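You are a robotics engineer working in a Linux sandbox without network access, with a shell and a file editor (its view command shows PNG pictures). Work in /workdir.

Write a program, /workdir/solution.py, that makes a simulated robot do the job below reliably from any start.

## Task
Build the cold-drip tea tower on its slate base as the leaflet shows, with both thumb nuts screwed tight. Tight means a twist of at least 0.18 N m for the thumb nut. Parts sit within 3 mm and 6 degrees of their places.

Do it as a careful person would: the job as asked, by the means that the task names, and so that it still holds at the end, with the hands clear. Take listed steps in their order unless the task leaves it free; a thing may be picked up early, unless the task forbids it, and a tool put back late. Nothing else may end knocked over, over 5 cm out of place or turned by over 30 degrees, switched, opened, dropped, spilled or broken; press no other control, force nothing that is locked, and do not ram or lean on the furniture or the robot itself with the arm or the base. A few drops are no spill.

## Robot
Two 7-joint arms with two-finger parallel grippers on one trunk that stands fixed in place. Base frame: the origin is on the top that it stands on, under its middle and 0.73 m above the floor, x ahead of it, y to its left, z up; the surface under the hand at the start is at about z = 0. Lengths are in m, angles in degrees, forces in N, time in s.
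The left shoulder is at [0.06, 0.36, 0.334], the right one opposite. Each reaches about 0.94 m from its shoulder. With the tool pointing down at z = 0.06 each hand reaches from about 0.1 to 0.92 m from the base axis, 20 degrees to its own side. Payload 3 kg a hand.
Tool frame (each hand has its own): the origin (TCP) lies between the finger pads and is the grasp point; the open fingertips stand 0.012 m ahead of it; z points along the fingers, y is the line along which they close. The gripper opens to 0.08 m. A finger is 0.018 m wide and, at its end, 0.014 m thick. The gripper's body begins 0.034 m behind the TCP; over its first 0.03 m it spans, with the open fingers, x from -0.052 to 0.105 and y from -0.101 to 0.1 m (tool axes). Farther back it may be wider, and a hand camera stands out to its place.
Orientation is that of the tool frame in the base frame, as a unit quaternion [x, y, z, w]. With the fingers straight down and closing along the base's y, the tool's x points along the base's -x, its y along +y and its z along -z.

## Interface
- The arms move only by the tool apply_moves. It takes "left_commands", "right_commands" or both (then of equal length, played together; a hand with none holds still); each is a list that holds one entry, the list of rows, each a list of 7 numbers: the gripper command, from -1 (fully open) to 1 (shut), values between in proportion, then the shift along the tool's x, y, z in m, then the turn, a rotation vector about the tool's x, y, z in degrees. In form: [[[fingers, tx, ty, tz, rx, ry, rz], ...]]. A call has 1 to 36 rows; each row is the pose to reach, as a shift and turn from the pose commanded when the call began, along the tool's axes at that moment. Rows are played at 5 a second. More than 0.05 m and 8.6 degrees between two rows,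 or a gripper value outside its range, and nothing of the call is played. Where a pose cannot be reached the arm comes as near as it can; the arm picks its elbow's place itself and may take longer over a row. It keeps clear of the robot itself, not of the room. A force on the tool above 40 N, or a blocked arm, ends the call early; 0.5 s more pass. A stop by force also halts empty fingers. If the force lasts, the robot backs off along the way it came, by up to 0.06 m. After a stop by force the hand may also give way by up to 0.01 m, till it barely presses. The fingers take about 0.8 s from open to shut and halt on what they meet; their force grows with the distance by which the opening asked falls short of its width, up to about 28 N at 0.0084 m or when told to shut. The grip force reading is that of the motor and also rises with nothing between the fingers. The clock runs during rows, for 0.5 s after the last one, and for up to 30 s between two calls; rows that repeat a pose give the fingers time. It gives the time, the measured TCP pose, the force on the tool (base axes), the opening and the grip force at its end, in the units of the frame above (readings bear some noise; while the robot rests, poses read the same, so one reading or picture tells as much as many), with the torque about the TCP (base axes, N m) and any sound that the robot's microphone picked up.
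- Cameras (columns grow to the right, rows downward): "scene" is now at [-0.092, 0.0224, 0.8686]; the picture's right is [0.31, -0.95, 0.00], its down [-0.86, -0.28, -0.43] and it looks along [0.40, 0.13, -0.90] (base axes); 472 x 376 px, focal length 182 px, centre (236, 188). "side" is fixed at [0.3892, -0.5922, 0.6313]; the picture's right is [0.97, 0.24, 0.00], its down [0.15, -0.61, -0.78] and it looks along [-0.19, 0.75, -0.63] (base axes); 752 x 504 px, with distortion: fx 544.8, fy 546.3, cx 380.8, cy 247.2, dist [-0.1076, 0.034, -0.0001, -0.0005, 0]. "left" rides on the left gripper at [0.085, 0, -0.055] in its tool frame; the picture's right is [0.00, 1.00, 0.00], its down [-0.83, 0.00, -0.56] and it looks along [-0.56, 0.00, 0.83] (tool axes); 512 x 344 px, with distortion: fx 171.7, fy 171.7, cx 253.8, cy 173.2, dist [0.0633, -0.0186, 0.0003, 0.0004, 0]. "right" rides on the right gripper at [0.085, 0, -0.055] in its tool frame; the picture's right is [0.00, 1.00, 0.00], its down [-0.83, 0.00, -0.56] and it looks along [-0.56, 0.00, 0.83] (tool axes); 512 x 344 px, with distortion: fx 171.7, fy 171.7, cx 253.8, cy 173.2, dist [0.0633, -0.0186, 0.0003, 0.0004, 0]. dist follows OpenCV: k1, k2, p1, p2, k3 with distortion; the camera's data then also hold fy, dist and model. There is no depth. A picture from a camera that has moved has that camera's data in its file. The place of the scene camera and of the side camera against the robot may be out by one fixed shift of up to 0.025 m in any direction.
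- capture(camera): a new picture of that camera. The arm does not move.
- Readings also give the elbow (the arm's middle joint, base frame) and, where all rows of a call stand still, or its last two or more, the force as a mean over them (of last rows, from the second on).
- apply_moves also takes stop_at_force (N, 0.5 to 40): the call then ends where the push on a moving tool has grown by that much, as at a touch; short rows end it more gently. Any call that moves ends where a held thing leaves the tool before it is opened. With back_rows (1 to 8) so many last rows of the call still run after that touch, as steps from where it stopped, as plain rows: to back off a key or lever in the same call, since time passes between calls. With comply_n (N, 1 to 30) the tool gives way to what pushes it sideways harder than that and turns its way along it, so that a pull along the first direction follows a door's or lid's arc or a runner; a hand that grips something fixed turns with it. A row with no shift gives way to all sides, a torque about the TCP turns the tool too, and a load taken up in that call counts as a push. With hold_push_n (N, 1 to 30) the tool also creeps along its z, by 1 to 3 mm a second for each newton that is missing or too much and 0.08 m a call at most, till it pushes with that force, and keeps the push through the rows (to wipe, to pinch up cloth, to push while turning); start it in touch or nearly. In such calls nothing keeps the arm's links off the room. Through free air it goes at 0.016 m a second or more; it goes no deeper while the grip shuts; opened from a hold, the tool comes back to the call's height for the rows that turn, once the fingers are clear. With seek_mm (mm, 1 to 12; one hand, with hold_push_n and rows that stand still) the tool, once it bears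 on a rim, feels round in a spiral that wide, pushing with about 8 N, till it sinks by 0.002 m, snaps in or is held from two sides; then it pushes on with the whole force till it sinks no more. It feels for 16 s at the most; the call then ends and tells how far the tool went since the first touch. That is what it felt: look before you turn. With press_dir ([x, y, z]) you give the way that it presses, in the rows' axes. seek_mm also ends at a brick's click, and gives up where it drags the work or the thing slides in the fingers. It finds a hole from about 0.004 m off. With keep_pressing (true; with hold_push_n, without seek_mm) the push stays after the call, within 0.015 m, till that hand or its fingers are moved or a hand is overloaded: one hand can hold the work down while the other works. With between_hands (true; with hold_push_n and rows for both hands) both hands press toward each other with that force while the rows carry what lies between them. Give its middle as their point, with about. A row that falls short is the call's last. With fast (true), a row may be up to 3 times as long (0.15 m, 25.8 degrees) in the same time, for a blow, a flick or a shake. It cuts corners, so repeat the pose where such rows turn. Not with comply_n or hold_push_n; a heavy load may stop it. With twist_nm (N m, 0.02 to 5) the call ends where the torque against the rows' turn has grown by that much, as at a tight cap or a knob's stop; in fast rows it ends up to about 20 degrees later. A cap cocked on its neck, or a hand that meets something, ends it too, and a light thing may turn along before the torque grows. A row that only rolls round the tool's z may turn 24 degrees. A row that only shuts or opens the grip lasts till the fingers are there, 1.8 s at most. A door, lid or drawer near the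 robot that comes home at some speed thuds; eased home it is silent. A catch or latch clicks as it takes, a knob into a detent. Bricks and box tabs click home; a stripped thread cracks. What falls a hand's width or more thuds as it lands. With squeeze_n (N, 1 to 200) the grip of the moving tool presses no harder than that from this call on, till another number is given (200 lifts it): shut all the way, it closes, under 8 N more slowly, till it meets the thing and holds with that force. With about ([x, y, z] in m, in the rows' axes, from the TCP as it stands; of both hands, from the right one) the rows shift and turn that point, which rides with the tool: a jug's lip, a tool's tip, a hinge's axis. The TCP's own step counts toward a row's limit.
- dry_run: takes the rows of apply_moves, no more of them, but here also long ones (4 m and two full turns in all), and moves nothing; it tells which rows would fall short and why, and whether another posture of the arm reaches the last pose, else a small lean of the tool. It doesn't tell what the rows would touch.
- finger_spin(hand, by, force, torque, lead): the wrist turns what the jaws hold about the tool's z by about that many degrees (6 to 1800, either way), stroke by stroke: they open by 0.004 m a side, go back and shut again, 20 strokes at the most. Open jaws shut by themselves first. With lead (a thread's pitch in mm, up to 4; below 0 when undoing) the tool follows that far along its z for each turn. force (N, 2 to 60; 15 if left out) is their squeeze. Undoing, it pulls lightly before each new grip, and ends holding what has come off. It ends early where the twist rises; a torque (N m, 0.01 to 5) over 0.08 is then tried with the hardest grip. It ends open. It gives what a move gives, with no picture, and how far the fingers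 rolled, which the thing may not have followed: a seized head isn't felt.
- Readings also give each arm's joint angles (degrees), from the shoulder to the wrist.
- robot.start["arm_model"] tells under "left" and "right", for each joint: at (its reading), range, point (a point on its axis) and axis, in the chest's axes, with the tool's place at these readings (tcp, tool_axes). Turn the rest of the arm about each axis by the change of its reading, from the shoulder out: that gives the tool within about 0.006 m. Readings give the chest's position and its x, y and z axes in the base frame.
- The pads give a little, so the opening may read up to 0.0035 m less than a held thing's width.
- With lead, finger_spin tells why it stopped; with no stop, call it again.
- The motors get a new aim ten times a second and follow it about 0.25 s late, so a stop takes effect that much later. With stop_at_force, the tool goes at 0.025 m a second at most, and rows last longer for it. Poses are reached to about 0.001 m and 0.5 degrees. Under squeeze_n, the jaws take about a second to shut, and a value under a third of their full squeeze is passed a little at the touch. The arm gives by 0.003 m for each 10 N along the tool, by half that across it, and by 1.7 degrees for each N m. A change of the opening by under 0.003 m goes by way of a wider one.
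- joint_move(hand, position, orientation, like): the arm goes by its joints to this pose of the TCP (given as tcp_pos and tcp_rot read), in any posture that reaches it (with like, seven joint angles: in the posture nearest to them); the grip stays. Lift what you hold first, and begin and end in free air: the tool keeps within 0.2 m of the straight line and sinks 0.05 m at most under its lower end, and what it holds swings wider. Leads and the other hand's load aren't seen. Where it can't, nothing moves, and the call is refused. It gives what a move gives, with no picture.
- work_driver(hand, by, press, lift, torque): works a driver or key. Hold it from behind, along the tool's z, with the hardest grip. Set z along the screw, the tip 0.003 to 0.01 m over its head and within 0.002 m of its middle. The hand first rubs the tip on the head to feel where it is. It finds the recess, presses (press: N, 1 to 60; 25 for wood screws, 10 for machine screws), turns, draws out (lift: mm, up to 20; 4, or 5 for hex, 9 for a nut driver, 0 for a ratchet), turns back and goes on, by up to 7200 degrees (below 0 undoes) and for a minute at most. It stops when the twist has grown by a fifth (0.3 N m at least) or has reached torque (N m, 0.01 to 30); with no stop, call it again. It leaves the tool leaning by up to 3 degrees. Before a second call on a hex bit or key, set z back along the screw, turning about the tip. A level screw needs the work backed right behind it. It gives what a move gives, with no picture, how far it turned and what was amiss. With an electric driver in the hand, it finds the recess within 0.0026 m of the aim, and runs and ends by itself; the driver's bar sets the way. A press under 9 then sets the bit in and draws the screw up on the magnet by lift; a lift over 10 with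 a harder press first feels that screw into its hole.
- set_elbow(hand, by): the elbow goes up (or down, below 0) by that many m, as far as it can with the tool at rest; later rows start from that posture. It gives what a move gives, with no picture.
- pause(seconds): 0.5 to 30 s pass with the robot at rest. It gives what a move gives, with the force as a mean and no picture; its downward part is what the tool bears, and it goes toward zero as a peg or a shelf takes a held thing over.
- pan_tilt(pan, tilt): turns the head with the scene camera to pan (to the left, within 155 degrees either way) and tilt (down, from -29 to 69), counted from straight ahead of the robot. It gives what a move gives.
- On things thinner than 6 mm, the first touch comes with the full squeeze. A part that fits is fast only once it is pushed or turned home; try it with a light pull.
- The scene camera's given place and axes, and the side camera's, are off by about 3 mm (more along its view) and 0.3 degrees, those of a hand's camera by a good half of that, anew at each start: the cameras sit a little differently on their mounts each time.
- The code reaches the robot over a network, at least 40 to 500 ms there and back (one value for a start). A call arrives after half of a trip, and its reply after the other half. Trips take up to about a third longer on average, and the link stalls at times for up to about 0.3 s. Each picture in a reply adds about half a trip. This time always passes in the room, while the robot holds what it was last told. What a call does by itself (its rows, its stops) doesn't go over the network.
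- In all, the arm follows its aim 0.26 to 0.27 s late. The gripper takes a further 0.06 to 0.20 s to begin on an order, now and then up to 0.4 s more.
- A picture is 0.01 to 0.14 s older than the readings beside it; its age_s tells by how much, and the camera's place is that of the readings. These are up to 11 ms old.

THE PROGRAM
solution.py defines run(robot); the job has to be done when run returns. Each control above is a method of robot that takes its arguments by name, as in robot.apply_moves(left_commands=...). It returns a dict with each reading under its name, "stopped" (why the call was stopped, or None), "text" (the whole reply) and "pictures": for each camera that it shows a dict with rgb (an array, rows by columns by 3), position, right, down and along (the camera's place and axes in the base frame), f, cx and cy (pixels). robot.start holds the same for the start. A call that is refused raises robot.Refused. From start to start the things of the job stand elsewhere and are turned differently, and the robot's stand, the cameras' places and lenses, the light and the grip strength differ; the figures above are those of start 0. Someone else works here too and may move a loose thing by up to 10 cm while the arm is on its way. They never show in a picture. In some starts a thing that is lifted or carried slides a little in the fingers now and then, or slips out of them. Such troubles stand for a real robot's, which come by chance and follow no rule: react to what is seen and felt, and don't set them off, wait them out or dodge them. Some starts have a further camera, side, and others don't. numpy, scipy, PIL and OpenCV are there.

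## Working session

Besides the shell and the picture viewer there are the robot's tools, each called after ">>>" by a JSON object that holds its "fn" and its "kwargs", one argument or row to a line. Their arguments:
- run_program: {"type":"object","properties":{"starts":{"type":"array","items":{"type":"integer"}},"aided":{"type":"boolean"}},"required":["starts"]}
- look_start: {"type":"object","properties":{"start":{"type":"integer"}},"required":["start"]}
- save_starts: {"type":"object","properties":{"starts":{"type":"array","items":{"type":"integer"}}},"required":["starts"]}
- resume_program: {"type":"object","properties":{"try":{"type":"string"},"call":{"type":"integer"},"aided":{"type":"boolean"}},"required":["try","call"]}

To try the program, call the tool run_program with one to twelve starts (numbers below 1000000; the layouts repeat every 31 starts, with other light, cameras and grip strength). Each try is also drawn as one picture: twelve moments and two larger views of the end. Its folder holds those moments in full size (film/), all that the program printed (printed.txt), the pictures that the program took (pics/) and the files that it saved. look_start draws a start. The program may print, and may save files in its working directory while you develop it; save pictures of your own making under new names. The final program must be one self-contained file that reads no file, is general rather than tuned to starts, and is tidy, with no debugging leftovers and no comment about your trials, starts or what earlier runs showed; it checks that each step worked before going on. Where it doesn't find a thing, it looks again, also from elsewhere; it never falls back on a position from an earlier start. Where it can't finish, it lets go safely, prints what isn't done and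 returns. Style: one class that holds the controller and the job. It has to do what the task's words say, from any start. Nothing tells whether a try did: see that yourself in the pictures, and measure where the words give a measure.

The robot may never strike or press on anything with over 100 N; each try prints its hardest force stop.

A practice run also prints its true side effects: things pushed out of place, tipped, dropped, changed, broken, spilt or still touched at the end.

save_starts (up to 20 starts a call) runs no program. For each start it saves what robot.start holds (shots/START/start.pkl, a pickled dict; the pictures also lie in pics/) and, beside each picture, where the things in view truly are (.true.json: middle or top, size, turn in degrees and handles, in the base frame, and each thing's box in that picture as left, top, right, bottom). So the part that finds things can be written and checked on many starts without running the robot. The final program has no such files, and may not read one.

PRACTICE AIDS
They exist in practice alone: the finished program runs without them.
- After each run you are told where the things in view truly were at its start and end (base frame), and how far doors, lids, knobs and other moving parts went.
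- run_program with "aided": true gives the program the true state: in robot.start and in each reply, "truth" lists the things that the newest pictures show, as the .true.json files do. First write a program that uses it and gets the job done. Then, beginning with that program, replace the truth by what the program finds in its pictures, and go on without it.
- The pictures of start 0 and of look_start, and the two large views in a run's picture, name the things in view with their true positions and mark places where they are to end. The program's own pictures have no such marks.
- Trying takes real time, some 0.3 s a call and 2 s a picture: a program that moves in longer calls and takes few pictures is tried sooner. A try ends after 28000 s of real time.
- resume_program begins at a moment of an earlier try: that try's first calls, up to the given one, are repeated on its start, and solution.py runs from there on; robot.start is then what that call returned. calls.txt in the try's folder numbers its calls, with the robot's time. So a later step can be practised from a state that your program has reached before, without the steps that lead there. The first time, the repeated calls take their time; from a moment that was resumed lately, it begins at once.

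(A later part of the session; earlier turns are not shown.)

```bash
cd /workdir && cat src/g_job.py src/h_main.py
```

```text
    # ------------------------------------------------------------------ planning

    @staticmethod
    def fingertip(lean):
        """How far the fingers reach below the grip."""
        return 0.012 * np.cos(np.radians(lean)) + 0.009 * np.sin(np.radians(abs(lean)))

    def holds(self, kind, lean):
        """The ways to hold an upright part: where the grip is (in the axes of the tool's yaw), its yaws and its width."""
        height, width = PARTS[kind][2] + self.fingertip(lean), PARTS[kind][3]
        if kind != "yoke":
            return [(np.array([0, 0, height]), ALL_ROUND, width)]
        return [(np.array([0, aside, height]), np.array([skew, skew + 180.0]), width)
                for skew in (0, 20, -20, 40, -40) for aside in (-0.0325, 0.0325)]

    def turnings(self, kind, tilt, goal):
        """The ways to take a part and to set it down at a tilt, each as (hold, lean) before and after."""
        if not tilt:
            # A leaning hand takes the part nearer to its fingertips, which leaves it more room.
            shy = {lean: np.sin(np.radians(lean)) * np.array([0.006, 0, 0.003 * np.sign(lean)]) for lean in LEANS}
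            return [(((grip + shy[lean], *rest), lean),) * 2 for lean in LEANS for grip, *rest in self.holds(kind, lean)]
        middle, ways = self.waist(kind, tilt) * UP, []
        along, width = (RESTS[kind][tilt][1] / 1000 - PARTS[kind][1] / 2) * UP, RESTS[kind][tilt][2] / 1000
        for sign, lean in ((sign, lean) for sign in (1, -1) for lean in LEANS if tilt > 120 or abs(sign * tilt - lean) < 105):
            grip = middle + self.turn("y", np.radians(sign * tilt)) @ along
            grip[2] = max(grip[2], self.fingertip(lean) + 0.002)
            # Both ends of a pillar are alike.
            facing = np.array([0.0, 180] if kind == "pillar" else [90.0 - 90 * sign])
            ideal = lean + sign * (goal - tilt)
            # The table limits the hand's lean, but a part that is set down a little askew settles by itself.
            later = np.clip(ideal, *((-25, 45) if kind == "thumb nut" else (-35, 55 if goal or PARTS[kind][1] < 0.05 else 70)))
            if abs(later - ideal) > (20 if kind == "thumb nut" else 11.5):
                continue
            after = self.waist(kind, goal) * UP + self.turn("y", np.radians(later - lean)) @ (grip - middle)
            # A part that is only moved may be taken askew, a slim one more so.
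            for skew in (0, 25, -25, 45, -45)[:5 if width < 0.03 else 3] if goal == tilt < 180 and kind != "lid" else (0,):
                hold = self.turn("z", np.radians(-skew)) @ grip, facing + skew if tilt % 180 else ALL_ROUND, width
                ways.append(((hold, lean), ((after, facing if goal % 180 else ALL_ROUND, width), later)))
        if 70 < goal == tilt < 100 and kind in ("drip valve", "leaf chamber"):
            # These two are short enough to be taken by their ends.
            hold = middle + 0.016 * UP, np.array([90.0, 270]), PARTS[kind][1]
            ways += [((hold, lean),) * 2 for lean in LEANS]
        return ways

    def merits(self, hand, hold, lean, spot, feet, solids):
        """For each of a hold's yaws, how well the hand has the part at a spot over a span of heights; below 0 if it can't."""
        yaws = spot[2] + hold[1]
        grips = np.array([*spot[:2], 0]) + self.turn("z", np.radians(yaws)) @ hold[0]
        points = np.vstack([grips + foot * UP for foot in np.linspace(*feet, 4)])
        joints, room = self.posture(hand, points, np.tile(yaws, 4), np.full(len(points), float(lean)))
        gap = self.clearance(hand, joints, solids, self.gape(hold)).reshape(4, -1).min(0)
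        # The robot finds no way to a pose that has its wrist behind the mast.
        room = np.minimum(room, 115 - np.degrees(joints[:, 0])).reshape(4, -1).min(0)
        comfort = np.minimum(gap, 0.04) + 0.0005 * np.minimum(room, 25) - 2e-5 * np.abs(self.twist(hand, grips, yaws))
        return np.minimum(np.minimum(gap / 0.015, (room - 2) / 8), 1 + comfort)

    def stance(self, hand, hold, lean, spot, feet, solids):
        """The merit of the hold's best yaw, and that yaw; one amid other good ones is preferred."""
        merits = self.merits(hand, hold, lean, spot, feet, solids)
        best = np.argmax(merits + 0.03 * sum(np.roll(np.clip(merits, -1, 1), by) for by in (-2, -1, 1, 2)))
        return merits[best], hold[1][best]

    @staticmethod
    def gape(hold):
        return min(hold[2] + 0.02, 0.08)

    def around_seat(self, hand, part, step):
        """The surroundings of a step's seat, without what is stacked under it."""
        seat = self.seat(step[1])[:2]
        return [solid for solid in self.surroundings(hand, part)
                if self.distance(np.array([*seat, solid[7]]), [solid]) > 0.04 * (solid[7] < step[3] + 0.001)]

    def approach(self, step):
        """The height of a part's foot from which it comes straight down onto its seat."""
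        return max(step[2], 0.145) + 0.02

    def plan(self, part, step):
        """Chooses hand and hold, and whether the part goes to its seat or first to a handier spot; None if it can't be had."""
        if part["tilt"]:
            return self.plan_relay(part, HANDS)[1]
        kind, seat, feet = part["kind"], self.seat(step[1]), (step[3], self.approach(step))
        merit, plan, placing = 0.1, None, {hand: -9 for hand in HANDS}
        for lean in (lean for lean in LEANS if abs(lean) <= (25 if kind == "thumb nut" else 35)):
            for hand in HANDS:
                here, there = self.surroundings(hand, part), self.around_seat(hand, part, step)
                for rank, hold in enumerate(self.holds(kind, lean)):
                    pick, pick_yaw = self.stance(hand, hold, lean, part["spot"], (0, LIFT), here)
                    put, put_yaw = self.stance(hand, hold, lean, seat, feet, there)
                    placing[hand] = max(placing[hand], put - 0.01 * abs(lean))
                    worth = min(pick, put) + 0.1 * (pick + put) - 0.006 * abs(lean) - 0.02 * (rank // 2)
                    if worth > merit:
                        merit, plan = worth, dict(hand=hand, lean=lean, hold=hold, pick_yaw=pick_yaw, put_yaw=put_yaw, relay=None)
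            if merit > 0.95:
                return plan
        placer = max(HANDS, key=placing.get)
        if placing[placer] < -0.25:
            raise RuntimeError(f"the seat of the {kind} is out of reach")
        ease, other = self.plan_relay(part, [placer])
        return other if plan is None or 1.2 * min(ease, placing[placer]) - 0.5 > merit else plan

    def takings(self, part, goal, *gone):
        """The ways to take a part towards a tilt with some things gone, best first: (merit, plan, hold and lean after)."""
        kind, ways = part["kind"], []
        for hand in HANDS:
            here = self.surroundings(hand, part, *gone)
            for (hold, lean), after in self.turnings(kind, part["tilt"], goal):
                merit, yaw = self.stance(hand, hold, lean, part["spot"], (0, LIFT), here)
                ways.append((merit, dict(hand=hand, lean=lean, hold=hold, pick_yaw=yaw), after))
        return sorted(ways, key=lambda way: 0.002 * abs(way[1]["lean"]) + 5 * abs(way[1]["hold"][0][1]) - way[0])

    @staticmethod
    def goals(kind, tilt):
        """The tilts at which a part may be set down, best first: nearer to upright by one turn of the hand, or as it is."""
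        return (min(rest for rest in (0, *RESTS[kind]) if rest > tilt - 103), tilt) if tilt else (0,)

    def plan_relay(self, part, takers, away=None):
        """How well, and how, a part can be moved to a spot on the table from which one of the takers can go on."""
        merit, plan = 0.1, None
        for goal in self.goals(part["kind"], part["tilt"]):
            for pick, way, after in self.takings(part, goal)[:4]:
                if pick > merit + 0.05:
                    ease, relay = self.relay(part, way["hand"], *after, goal, takers, away)
                    if min(pick, ease) > merit:
                        merit, plan = min(pick, ease), dict(way, relay=relay)
            if merit > 0.3:
                break
        return merit, plan

    def make_room(self, part):
        """A neighbour that keeps the hands from a part, and the plan that takes it away."""
        others = sorted((other for other in self.loose if other is not part),
                        key=lambda other: -np.linalg.norm((other["spot"] - part["spot"])[:2]))
        enough = min(self.takings(part, part["tilt"], *others)[0][0], 0.3)
        blockers = others if enough > 0.15 else []
        for other in list(blockers):
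            rest = [blocker for blocker in blockers if blocker is not other]
            if self.takings(part, part["tilt"], *rest)[0][0] >= enough:
                blockers = rest
        for other in reversed(blockers):
            plan = self.plan_relay(other, HANDS, part["spot"])[1]
            if plan:
                return other, plan
        self.barred.clear()
        if part["tilt"]:
            self.doubt(part, "seems to lie out of reach")
        raise RuntimeError(f"the {part['kind']} is out of reach")

    def relay(self, part, hand, hold, lean, tilt, takers, away):
        """How well, and where, a hold can set a part down on a free spot that a taker can reach and that is far from away."""
        kind = part["kind"]
        here = {each: self.surroundings(each, part) for each in HANDS}
        spots = np.stack(np.meshgrid(np.arange(.1, .6, .02), np.arange(-.4, .58, .02), 0.0), -1).reshape(-1, 3)
        space = self.distance(spots + 0.01 * UP, here[hand]) - (0.087 if kind == "yoke" else PARTS[kind][:1 + bool(tilt)].max())
        scores = np.minimum(space, 0.14 if tilt else 0.08) - (space < 0.015)
        scores -= 0.03 * np.linalg.norm(spots[:, :2] - part["spot"][:2], axis=1)
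        strain = {each: np.maximum(np.abs(np.linalg.norm((spots - SHOULDER[each])[:, :2], axis=1) - 0.53) - 0.16, 0) for each in HANDS}
        scores -= 0.5 * strain[hand] + np.min([strain[taker] for taker in takers], axis=0)
        if away is not None:
            scores -= np.linalg.norm((spots - away)[:, :2], axis=1) < 0.24
        yaws = range(0, 360 if tilt % 180 else 180 if kind == "yoke" else 1, 45)
        onward = [take for take, _ in self.turnings(kind, tilt, self.goals(kind, tilt)[0]) if tilt or not take[1]][:4 if tilt else 2]
        best = (0, None)
        for _ in range(16):
            x, y, _ = spots[np.argmax(scores)]
            scores[np.hypot(spots[:, 0] - x, spots[:, 1] - y) < 0.05] = -9
            for spot in (np.array([x, y, yaw]) for yaw in yaws):
                ease, yaw = self.stance(hand, hold, lean, spot, (0, LIFT), here[hand])
                if ease > best[0]:
                    ease = min(ease, max(self.stance(taker, *take, spot, (0, LIFT), here[taker])[0]
                                         for taker in takers for take in onward))
                if ease > best[0]:
                    best = (ease, dict(hand=hand, hold=hold, lean=lean, tilt=tilt, spot=spot, yaw=yaw))
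            if best[0] > (0.6 if part["tilt"] else 1) or scores.max() < -0.5:
                break
        return best

    def tool_at(self, plan, spot, yaw, foot):
        """The tool's pose when the planned hold has the part at a spot."""
        yaw = spot[2] + yaw
        point = np.array([*spot[:2], foot]) + self.turn("z", np.radians(yaw)) @ plan["hold"][0]
        return point, self.attitude(yaw, plan["lean"])

    def go_over(self, plan, spot, yaw, foot):
        hand, point = plan["hand"], self.tool_at(plan, spot, yaw, foot)[0]
        attitude = np.array([spot[2] + yaw, plan["lean"]])
        self.travel(hand, point, *attitude)
        if np.abs(self.posture(hand, point[None], *attitude[:, None])[0] - self.joints(hand)).max() > 0.6:
            # Higher up, the wrist has the room to turn the way that was planned.
            self.travel(hand, point + 0.15 * UP, *attitude)
            self.travel(hand, point, *attitude)

    # ------------------------------------------------------------------ picking up

    def pick(self, part, plan):
        """Takes the part and lifts it; returns False if it has been moved and needs a new plan."""
        kind, hand, yaw = part["kind"], plan["hand"], plan["pick_yaw"]
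        planned = part["spot"].copy()
        self.use(hand)
        self.opening[hand] = self.gape(plan["hold"])
        self.go_over(plan, planned, yaw, LIFT)
        for height in (LIFT,) if part["tilt"] else (LIFT, 0.03):
            if not self.find(part, [self.view(hand)]):
                self.doubt(part, "is not where it was")
            if np.linalg.norm((part["spot"] - planned) * (1, 1, 0.001)) > 0.01:
                part["unsure"] = bool(part["tilt"])
                self.rise(hand, LIFT - height)
                return False
            self.settle(hand, *self.tool_at(plan, part["spot"], yaw, 0.03))
        point, rot = self.tool_at(plan, part["spot"], yaw, 0)
        if self.sink(hand, point[2], 0.003):
            if self.pose(hand)[0][2] > point[2] + 0.005:
                self.barred.append((hand, point, rot))
                self.lose(part, "was in the fingers' way")
            point[2] = self.pose(hand)[0][2] + 0.001
        self.settle(hand, point, rot)
        self.grip(hand, 0, squeeze_n=200)
        if abs(self.state[hand + "_grip_width"] - plan["hold"][2]) > (0.008 if part["tilt"] else 0.004):
            self.lose(part, "did not lie right between the fingers")
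        self.note_hold(hand, part, plan)
        self.rise(hand, LIFT)
        return True

    def note_hold(self, hand, part, plan):
        """Notes where the part is between the fingers while it still stands on the table."""
        kind, view = part["kind"], self.view(hand)
        point, rot = view["tool"]
        spot = part["spot"].copy()
        if kind != "yoke":
            spot[:2] -= rot[:2, 1] * ((spot[:2] - point[:2]) @ rot[:2, 1])
            spot[2] = self.yaw_and_lean(rot)[0]
        place = self.resting(kind, part["tilt"], part["spot"] if part["tilt"] else spot)
        if kind == "yoke":
            # The closing fingers may have turned it.
            seen, met = self.fit(SHAPES[kind], place, [view], FLAT)
            place = seen if met > 0.4 else place
        self.held = dict(hand=hand, part=part, plan=plan, place=self.within(view["tool"], place))
        self.held["seen"], self.held["met"] = self.in_fingers(view, self.held["place"])
        radius, height = PARTS[kind][:2]
        if kind == "yoke":
            balls = [((x, 0, 0.007), 0.017) for x in (-.07, -.04, .04, .07)] + [((0, y, 0.007), 0.017) for y in (-.022, .022)]
        else:
            balls = [((x * radius, y * radius, z), 0.3 * radius) for z in np.linspace(0.3 * radius, height - 0.3 * radius, 3)
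                     for x, y in ((.7, 0), (-.7, 0), (0, .7), (0, -.7))]
        origin, axes = self.held["place"]
        self.load[hand] = [(*(origin + axes @ centre), size) for centre, size in balls]
< truncated lines 247-314 >
..."Brings the held part's foot right over a spot, with the part upright."""
        self.settle(hand, *self.aim(hand, spot, foot))

    def release(self, hand):
        self.load[hand] = self.held = None
        self.grip(hand, min(self.state[hand + "_grip_width"] + 0.014, 0.08))

    def aim(self, hand, spot, foot):
        """The tool's pose, at about its present yaw, that has the held part upright at a spot."""
        origin, axes = self.held["place"]
        yaw = self.spot_of((origin, self.order[hand][1] @ axes))[2]
        if self.held["part"]["kind"] == "yoke":
            yaw += (spot[2] - yaw + 90) % 180 - 90
        rot = self.turn("z", np.radians(yaw)) @ axes.T
        return np.array([*spot[:2], foot]) - rot @ origin, rot

    def foot(self, hand):
        return self.joined(self.pose(hand), self.held["place"])[0][2]

    def check_hold(self, view):
        """Follows the part if it has slid or tilted in the fingers."""
        held, kind = self.held, self.held["part"]["kind"]
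        before = held["seen"]
        fits = [(*self.in_fingers(view, (before[0] + slid * UP, before[1])), slid) for slid in (0, 0.004, 0.008)]
        seen, met, _ = max(fits, key=lambda fit: fit[1] - 8 * fit[2])
        self.note("hold", met, self.within(before, seen))
        if met < 0.7 * held["met"]:
            return
        if kind not in ("pillar", "yoke"):
            # Their pictures tell nothing sure along the line of sight, so only a slide along the fingers is taken.
            middle = np.mean([drum[4:] for drums in SHAPES[kind].values() for drum in drums]) / 1000
            old, new = (origin + middle * axes[:, 2] - CAMERA[0] for origin, axes in (before, seen))
            slid = new[2] * old[0] / new[0] - old[2]
            seen = before[0] + slid * (slid > 0.003) * UP, before[1]
            self.note("slid", slid)
        held.update(seen=seen, place=self.joined(held["place"], self.within(before, seen)))

    def set_down(self, relay):
        """Sets the held part down on the table."""
        hand, part = relay["hand"], self.held["part"]
        self.go_over(relay, relay["spot"], relay["yaw"], LIFT)
        height = relay["hold"][0][2]
        if not self.sink(hand, height + 0.02, 0.005):
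            self.sink(hand, height - 0.005, 0.002)
        if self.pose(hand)[0][2] > height + 0.015:
            raise RuntimeError(f"the {part['kind']} met something on its way down")
        self.release(hand)
        part.update(spot=relay["spot"], tilt=relay["tilt"], unsure=bool(part["tilt"]))
        self.rise(hand, LIFT)

    def insert(self, plan, step):
        """Lines the held part up with its seat and lowers it home, feeling round for the way in if need be."""
        kind, along, entry, rest = step
        hand = plan["hand"]
        self.go_over(plan, self.seat(along), plan["put_yaw"], self.approach(step))
        self.line_up(hand, along, self.approach(step))
        centre, deepest, tries = np.zeros(3), entry - 0.003, 0
        # The yoke has to meet two rods at once, so it begins in finer steps.
        nudges = np.vstack([0.65 * NUDGES, NUDGES]) if kind == "yoke" else NUDGES
        while tries < len(nudges):
            self.carry(hand, self.seat(along) + centre, entry + 0.008)
            nudge = centre + self.turn("z", np.radians(self.seat(along)[2] + plan["put_yaw"])) @ nudges[tries]
            self.line_up(hand, along, entry + 0.007, nudge)
            foot = (self.slide_on if kind == "pillar" else self.push_home)(hand, entry, rest)
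            self.note("lowered", foot - rest, nudge * (1000, 1000, 1))
            if kind == "yoke" and rest + 0.0025 < foot < entry - 0.012:
                foot = self.joggle(hand, rest)
            if foot < rest + 0.0025:
                return
            tries += 1
            if foot < deepest:
                # It went in part of the way, so the seat lies where the part now is.
                self.check_hold(self.view(hand))
                origin, axes = self.joined(self.pose(hand), self.held["place"])
                centre = np.array([*(origin + axes[:, 2] * (entry - foot) / 2 - self.seat(along))[:2], nudge[2]])
                deepest, tries = foot - 0.006, 1
            self.rise(hand, entry + 0.008 - self.foot(hand))
            if abs(self.yaw_and_lean(self.order[hand][1])[1] - plan["lean"]) > 10:
                break
        raise RuntimeError(f"the {kind} did not go in")

    def line_up(self, hand, along, foot, nudge=0):
        """Looks at the base and the held part, and brings the part over its seat."""
        view = self.view(hand)
        self.find_base([view], close=foot < 0.1)
        self.check_hold(view)
        self.carry(hand, self.seat(along) + nudge, foot)

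    def note(self, *what):
        pass

    # ------------------------------------------------------------------ the nuts

    def stroke(self, hand, step):
        """The yaw from which the hand can turn furthest clockwise on a nut, and how far."""
        seat = self.seat(step[1])
        yaws = self.bearing(hand, seat) - 45 * SIDE[hand] + np.arange(130, -131, -10)
        hold = np.zeros(3), yaws - seat[2], PARTS[step[0]][3]
        merits = self.merits(hand, hold, 0, seat, (NUT_GRIP, 0.2), self.around_seat(hand, None, step))
        good = merits > np.clip(np.median(merits), 0.2, 0.9)
        bounds = np.flatnonzero(np.diff(np.r_[0, good, 0])).reshape(-1, 2)
        first, end = bounds[np.argmax(np.diff(bounds))] if len(bounds) else (0, 1)
        return yaws[first], min(yaws[first] - yaws[end - 1], 170)

    def roll(self, hand, angle, pace, goal=None, **options):
        """Turns the tool clockwise about its own axis, or back; returns why it was stopped, or None."""
        point, rot = self.order[hand]
        shift = 0 if goal is None else goal - point
        shares = np.linspace(0, 1, int(abs(angle) / pace) + 2)[1:]
        return self.play(hand, [(point + t * shift, rot @ self.turn("z", np.radians(t * angle))) for t in shares], **options)

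    def wind_back(self, hand, point, yaw):
        """Rolls the open fingers back round the nut for the next stroke."""
        self.opening[hand] = 0.04
        self.roll(hand, -((yaw - self.yaw_and_lean(self.order[hand][1])[0] + 60) % 360 - 60), 22, point)

    def tighten(self, hand, point, yaw):
        """Twists the nut with the hardest grip; returns whether the wrist felt it resist well over what is asked."""
        for twist in (0.36, 0.27):
            self.wind_back(hand, point, yaw)
            self.grip(hand, 0, squeeze_n=200)
            if abs(self.state[hand + "_grip_width"] - PARTS["thumb nut"][3]) > 0.004:
                raise RuntimeError("the fingers did not close on the thumb nut")
            stopped = self.roll(hand, 40, 2, twist_nm=twist)
            self.grip(hand, 0.04)
            self.note("tighten", twist, stopped)
            if stopped and "torque grew" in stopped:
                return True
        return False

    def screw(self, step, last):
        """Runs a nut that sits on its rod down stroke by stroke, and tightens it."""
        strokes = {hand: self.stroke(hand, step) for hand in HANDS}
        hand = max(HANDS, key=lambda hand: strokes[hand][1] + 60 * (hand == last))
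        yaw, span = strokes[hand]
        if span < 30:
            self.barred.clear()
            raise RuntimeError("there is no room to turn the thumb nut")
        self.use(hand)
        self.opening[hand] = 0.046
        self.travel(hand, np.array([*self.seat(step[1])[:2], 0.19]), yaw)
        view = self.view(hand)
        self.find_base([view])
        if not self.shows(step, [view]):
            self.confirm([])
            return
        self.settle(hand, np.array([*self.seat(step[1])[:2], 0.17]), self.attitude(yaw))
        if self.sink(hand, NUT_GRIP, 0.003):
            raise RuntimeError("the fingers met something beside the thumb nut")
        point, turned = np.array([*self.seat(step[1])[:2], NUT_GRIP]), 0
        while turned < 4000:
            reply = self.call("finger_spin", hand=hand, by=float(span), lead=LEAD, force=10, torque=0.25)
            turned += reply.get("fingers rolled", 0)
            self.order[hand] = self.pose(hand)
            if "nothing" in str(reply["stopped"]):
                raise RuntimeError("the fingers lost the thumb nut")
            # The fingers swing round the nut's axis, so it lies about halfway between the ends of a stroke.
            point[:2] = (point[:2] + self.pose(hand)[0][:2]) / 2
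            if (reply["stopped"] or turned > 2400) and self.tighten(hand, point, yaw):
                self.built[-1] = (*step[:3], NUT_TIGHT)
                self.note("turned", turned)
                self.rise(hand, 0.06)
                self.note("placed", self.view(hand))
                return
            turned += 30 * bool(reply["stopped"])
            self.wind_back(hand, point, yaw)
        raise RuntimeError("the thumb nut did not get tight")

    # ------------------------------------------------------------------ the job

    def offset(self, step, views):
        """How far off its seat the pictures show a step's part; endlessly far if they don't show it."""
        kind, along, _, foot = step
        place = self.standing(self.seat(along), foot)
        seen, met = self.fit(SHAPES[kind], place, views, np.array([.001, .001, .002 if kind == "thumb nut" else .001, 0, 0, 0]))
        self.note("shows", kind, met, 1000 * (seen[0] - place[0]))
        return seen[0] - place[0] if met > 0.3 else np.full(3, np.inf)

    def shows(self, step, views):
        return np.linalg.norm(self.offset(step, views)[:2]) < 0.003

    def true_up(self, hand, point, rot, step):
        """Centres a part that was let go at a pose if it sits at the very side of its seat; returns a picture of it."""
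        view = self.view(hand)
        for limit in (0.0013, 0.0018) if step[0] in LOOSE_FITS else ():
            offset = self.offset(step, [view])
            if not limit < np.linalg.norm(offset) < 0.005:
                break
            self.settle(hand, point + 0.001 * UP, rot)
            self.grip(hand, 0)
            self.settle(hand, point + 0.003 * UP, rot)
            point = point - offset * (1, 1, 0)
            self.settle(hand, point + 0.003 * UP, rot)
            self.sink(hand, point[2] - 0.004, 0.002)
            self.release(hand)
            self.rise(hand, 0.06)
            view = self.view(hand)
        return view

    def confirm(self, views):
        """Checks that the last part is on its seat, also from other sides; if it isn't, its step is open again."""
        kind, along, _, foot = step = self.built[-1]
        if views and self.shows(step, views):
            return
        for view in self.close_views(np.array([*self.seat(along)[:2], foot + PARTS[kind][1]]), 0.13):
            self.find_base([view])
            if self.shows(step, [view]):
                return
        self.built.pop()
        self.upset.add(kind)
        raise RuntimeError(f"the {kind} is not to be seen on its seat")

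    def add(self, step):
        """Takes a part to its seat, or to a handier spot on the table; returns the hand that did it."""
        kind = step[0]
        if self.missing(kind):
            # A part that has slipped and is nowhere on the table may have dropped into its seat.
            self.built.append(step)
            return self.confirm([])
        part = min((part for part in self.loose if part["kind"] == kind),
                   key=lambda part: np.linalg.norm(part["spot"][:2] - self.seat(step[1])[:2]))
        if part["unsure"]:
            self.examine(part)
        plan = self.plan(part, step)
        if plan is None:
            part, plan = self.make_room(part)
        hand = plan["hand"]
        self.note("plan", step, part, plan)
        if not self.pick(part, plan):
            return hand
        if plan["relay"]:
            self.set_down(plan["relay"])
            return hand
        self.insert(plan, step)
        seated = self.pose(hand)
        self.release(hand)
        self.forget(part)
        self.built.append(step)
        self.rise(hand, max(0.06, 0.17 - self.pose(hand)[0][2]))
        # The filter is hidden in the chamber, so the depth at which it was felt to rest is its check.
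        if kind != "filter":
            self.confirm([self.true_up(hand, *seated, step)])
            self.note("placed")
        return hand

    def loose_nut(self):
        return bool(self.built) and self.built[-1][0] == "thumb nut" and self.built[-1][3] > NUT_TIGHT

    def let_go(self):
        """Puts what is held back where it was taken from, and takes the open hands up."""
        if self.held:
            plan, part = self.held["plan"], self.held["part"]
            self.rise(plan["hand"], max(0.16 - self.foot(plan["hand"]), 0))
            self.set_down(dict(plan, spot=part["spot"], tilt=part["tilt"], yaw=plan["pick_yaw"]))
            part["unsure"] = True
        for hand in HANDS:
            if self.opening[hand] == 0:
                self.release(hand)
            self.rise(hand, np.clip(0.34 - self.pose(hand)[0][2], 0, 0.12))

    def take_bearings(self):
        """Frees the hands and looks over the table; the first time, it also learns how the cameras sit."""
        self.let_go()
        self.survey()
        for hand in reversed(HANDS):
            if not self.mount[hand].any():
                self.calibrate(hand)

    def build(self):
        """Works through the leaflet's steps, and starts over from a fresh look after each setback."""
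        hand, setbacks, shaken = None, [], True
        for _ in range(120):
            try:
                if shaken:
                    self.take_bearings()
                    shaken = False
                if self.loose_nut():
                    self.screw(self.built[-1], hand)
                elif len(self.built) < len(STEPS):
                    hand = self.add(STEPS[len(self.built)])
                else:
                    return
            except (RuntimeError, self.robot.Refused) as trouble:
                print("Setback:", trouble)
                self.note("setback", trouble)
                setbacks.append(len(self.built))
                shaken = True
                if setbacks.count(len(self.built)) > 9:
                    return

    def withdraw(self):
        """Leaves with empty hands, well clear of the tower."""
        for action in (self.let_go, lambda: self.park("left"), lambda: self.park("right")):
            try:
                action()
            except (RuntimeError, self.robot.Refused) as trouble:
                print("Setback:", trouble)

    def run(self):
        try:
            self.build()
        finally:
            self.withdraw()
        undone = ["tighten the thumb nut"] * self.loose_nut() + [f"fit the {step[0]}" for step in STEPS[len(self.built):]]
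        print("Not done: " + ", ".join(undone) if undone else "The tower is built and both thumb nuts are tight.")
```

```bash
cd /workdir && sed -n 245,316p src/g_job.py; cat tmp/rp.py; cat tmp/t9.py; cat tmp/fall5.py; cat dev/final.sh dev/build.sh dev/res.sh dev/ed.py
```

```text
        origin, axes = self.held["place"]
        self.load[hand] = [(*(origin + axes @ centre), size) for centre, size in balls]

    @staticmethod
    def within(frame, place):
        """A place as seen from a frame."""
        return frame[1].T @ (place[0] - frame[0]), frame[1].T @ place[1]

    @staticmethod
    def joined(frame, place):
        """A place given in a frame, as seen from outside."""
        return frame[0] + frame[1] @ place[0], frame[1] @ place[1]

    def in_fingers(self, view, place):
        """The held part's place in the tool's frame, as the picture shows it, and the share of its outline that is met."""
        kind = self.held["part"]["kind"]
        slack = np.array([.002, .0003, .002, .003, .03, 0]) + (kind == "yoke") * np.array([0, .001, 0, .03, 0, .05])
        place, met = self.fit(SHAPES[kind], self.joined(view["tool"], place), [view], slack,
                              pivot=-place[1].T @ place[0])
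        return self.within(view["tool"], place), met

    # ------------------------------------------------------------------ putting down

    def lower(self, hand, foot, step=0.002, force=3):
        """Lowers the held part till its foot is at a height; returns whether it touched something on the way."""
        return self.sink(hand, self.pose(hand)[0][2] + foot - self.foot(hand), step, force)

    def push_home(self, hand, entry, home):
        """Lowers the held part as long as it keeps going; returns the height at which its foot came to rest."""
        if entry - home > 0.015:
            if self.lower(hand, entry - 0.008, force=2) and abs(self.foot(hand) - entry) > 0.002:
                self.lower(hand, entry - 0.01, force=2)
            if self.foot(hand) > entry - 0.004:
                return self.foot(hand)
            self.lower(hand, home + 0.006, 0.004, force=10)
        last = np.inf
        while self.lower(hand, home - 0.006, force=4):
            foot = self.foot(hand)
            if foot < home + 0.0015 or foot > last - 0.0007:
                return foot
            last = foot
        raise RuntimeError("the part met nothing at its seat")

    def joggle(self, hand, home):
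        """Shifts a part that sticks halfway in to and fro till it goes on; returns its foot's height."""
        stuck = self.spot_of(self.joined(self.pose(hand), self.held["place"]))
        for count in range(12):
            self.carry(hand, stuck + self.turn("z", 2.4 * count) @ (0.0006, 0, 0.3 * (count % 3 - 1)), self.foot(hand) + 0.003)
            foot = self.push_home(hand, home, home)
            self.note("joggled", count, foot - home)
            if foot < home + 0.0025:
                break
        return foot

    def slide_on(self, hand, entry, home):
        """Starts a pillar on its rod and lets it down in a grip so light that the rod can lead it; returns its foot's height."""
        if not self.lower(hand, entry - 0.008, force=2) or self.foot(hand) > entry + 0.002:
            self.lower(hand, entry - 0.01, force=4)
        if self.foot(hand) < entry - 0.004:
            self.lower(hand, entry - 0.025, force=8)
        foot = self.foot(hand)
        if foot > entry - 0.015:
            return foot
        self.load[hand] = self.held = None
        self.grip(hand, 0, squeeze_n=2)
        self.sink(hand, self.pose(hand)[0][2] + home - foot + 0.001, 0.004, force=6)
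        return home

    def carry(self, hand, spot, foot):
        """Brings the held part's foot right over a spot, with the part upright."""
        self.settle(hand, *self.aim(hand, spot, foot))

import sys,glob,json,pickle,numpy as np,cv2
from scipy.spatial.transform import Rotation
np.set_printoptions(suppress=True,precision=3,linewidth=200)
G={}; exec(''.join(open(f).read() for f in sorted(glob.glob('/workdir/src/[a-z]_*.py'))),G); globals().update({k:v for k,v in G.items() if k[0]!='_'})
class R: start=pickle.load(open(sorted(glob.glob('/workdir/shots/*/start.pkl'))[0],'rb'))
class S(TeaTower):
    quiet=()
    def note(s,*a):
        if a[0] not in s.quiet: print('  ',*[np.round(x,3) if isinstance(x,(float,np.ndarray,np.floating)) else x for x in a])
def load(s,run,ns,opening=.08):
    out=[]
    for n in ns:
        f=glob.glob(f'/workdir/runs/{run}/pics/{n:03d}_*.png')[0]; j=json.load(open(f[:-4]+'.json')); hand=f.split('_')[-1][:-4]
        j['rgb']=cv2.imread(f)[...,::-1]; A=np.array([j['right'],j['down'],j['along']]).T
        L=np.array([[0,1,0],[-.829,0,-.559],[-.559,0,.829]]).T; rot=Rotation.from_matrix(A@L.T).as_matrix()
        j['position']=np.array(j['position'])
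        out.append(s.develop(hand,j,(j['position']-rot@CAMERA[0],rot),opening))
    return out
def state(run,first,nbuilt):
    s=S(R); s.quiet=('stock',); s.take_stock(load(s,run,first)); s.quiet=()
    s.built=[st if st[0]!='thumb nut' else (*st[:3],NUT_TIGHT) for st in STEPS[:nbuilt]]
    for st in s.built: s.forget([p for p in s.loose if p['kind']==st[0]][0])
    return s
def numbers(run): return [int(f.split('/')[-1].split('_')[0]) for f in sorted(glob.glob(f'/workdir/runs/{run}/pics/*.png'))][4:]
def call_of(run,pic):
    caps=[int(l.split()[0]) for l in open(f'/workdir/runs/{run}/calls.txt') if 'capture' in l]
    return caps[numbers(run).index(pic)]
def save(s,name):
    import base64
    K=('opening','load','mount','leaflet','base','loose','built','held','barred','decoys','upset')
    open(f'/workdir/tmp/{name}.py','w').write(f"STATE = {base64.b64encode(pickle.dumps({k:getattr(s,k) for k in K}))!r}\n")
def cal(s,run):
    n=numbers(run); b,s.built=s.built,[]
    for ns in (n[6:9],n[9:12]):
        v=load(s,run,ns); s.find_base(v); pl,_=s.fit(SHAPES['base'],s.standing(s.base),v,FLAT+STEADY,calibrate=True); s.base=s.spot_of(pl)
    s.built=b
from rp import *
import base64,os,re
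s=S(R); exec(open('st1022.py').read()); s.__dict__.update(pickle.loads(base64.b64decode(STATE)))
print(s.base,[(p['kind'],p['spot'][:2]) for p in s.loose])
part=[p for p in s.loose if p['kind']=='thumb nut' and p['spot'][0]<.1][0]
for h in HANDS:
    sol=s.surroundings(h,part)
    for (hold,lean),_ in s.turnings('thumb nut',0,0):
        m=s.merits(h,hold,lean,part['spot'],(0,LIFT),sol); i=np.argsort(-m)[:5]
        print(h,lean,[(int(hold[1][j]),round(float(m[j]),2)) for j in i if m[j]>-.3])
for q in ([53,28,28,134,-37,-5,3],[59.6,26.7,33.7,134,32.4,-5.7,-56.3],[69,37,12,130,-35,-15,3],[59.9,38.8,31.3,131.6,20,-14,-50]):
    c,r=s.balls('right',np.radians([q]),0); d=s.distance(c,s.robot_solids('right',s.posture('left',s.parking('left')[0][None],np.array([128.]),np.zeros(1))[0]))[0]-r; print(q,d[:14])
import sys; sys.path[:0]=['dev','tmp']
from vis import *
from plan import setup
def case(rng,kinds):
    n=int(rng.integers(31)); T=setup(n); k=int(rng.choice([i for i,s in enumerate(M.STEPS) if s[0] in kinds]))
    for step in M.STEPS[:k+1]:
        ps=[p for p in T.loose if p['kind']==step[0]]
        if not ps: return None
        part=min(ps,key=lambda p:np.linalg.norm(p['spot'][:2]-T.seat(step[1])[:2]))
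        if step is not M.STEPS[k]: T.forget(part); T.built.append(step)
    kind=part['kind']; tilts=[t for t in M.RESTS[kind] if t!=62]; tilt=int(rng.choice(tilts))
    for _ in range(50):
        p=part['spot']+rng.uniform(0,1)**2*(T.seat(step[1])-part['spot'])+rng.normal(0,.05,3)
        if T.distance(np.array([*p[:2],.01]),T.taken(part))>M.PARTS[kind][:2].max()*.6+.005 and 0<p[0]<.7 and abs(p[1])<.58: break
    else: return None
    part.update(spot=np.array([*p[:2],rng.uniform(0,360)]),tilt=tilt)
    return n,T,part,step
def solve(T,part,step):
    out=''
    for _ in range(7):
        try:
            p=T.plan(part,step); it=part
            if p is None: it,p=T.make_room(part); out+='room'
        except RuntimeError as e: return False,out
        out+=f"{p['hand'][0]}{p['lean']}"
        if not p['relay']: return True,out
        r=p['relay']; it.update(spot=r['spot'],tilt=0 if r['tilt']==62 else r['tilt']); out+=f">{r['tilt']} "
    return False,out
if __name__=='__main__':
    rng=np.random.default_rng(int(sys.argv[1])); ok=0; N=int(sys.argv[2]); i=0
    while i<N:
        c=case(rng,sys.argv[3:])
        if not c: continue
        i+=1; n,T,part,step=c; d=f"{i} {n} {part['kind']} {part['tilt']} {part['spot']}"; t0=time.time()
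        best=T.takings(part,part['tilt'])[0][0]; good,out=solve(T,part,step); ok+=good
        if not good or len(out)>24: print(d,'OK' if good else 'FAIL',out,'take %.2f'%best,'%.0fs'%(time.time()-t0),flush=True)
    print(sys.argv[3:],ok,'of',N)
#!/bin/bash
cd /workdir; dev/build.sh src/z_run.py.txt; python3 - <<'Q'
import re
s=open('/workdir/solution.py').read()
s=s.replace('\n    def note(self, *what):\n        pass\n','')
s=re.sub(r'^ *self\.note\(.*\n','',s,flags=re.M)
open('/workdir/solution.py','w').write(s); compile(s,'s','exec'); print(len(s.splitlines()),'lines', 'note(' in s)
Q
#!/bin/bash
cd /workdir; cat src/[a-z]_*.py "$@" > solution.py
#!/bin/bash
# res.sh run mark main.py : build with the state of that mark
cd /workdir; python3 - "$@" <<'P'
import sys,pickle,base64
m=pickle.load(open(f'/workdir/runs/{sys.argv[1]}/marks.pkl','rb')); print(sorted(m))
open('/workdir/tmp/state.py','w').write(f"STATE = {base64.b64encode(m[int(sys.argv[2])])!r}\n")
P
shift 2; dev/build.sh dev/harness.py "$@" tmp/state.py
def sub(p,a,b):
    p='/workdir/'+p; s=open(p).read(); assert s.count(a)==1,(p,a,s.count(a)); open(p,'w').write(s.replace(a,b))
def method(p,name,text):
    """replace the method of that name (with its decorator) by text"""
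    import re
    p='/workdir/'+p; s=open(p).read(); m=re.search(r'(    @staticmethod\n)?    def '+name+r'\(',s); assert m,name
    n=re.search(r'\n\n(?=    (def |@|# ---)|\n*def |\n*\Z)',s[m.end():]); e=m.end()+n.start() if n else len(s)-1
    t=text.strip('\n')
    open(p,'w').write(s[:m.start()]+t+s[e:] if t else s[:m.start()]+s[e+2:])
```

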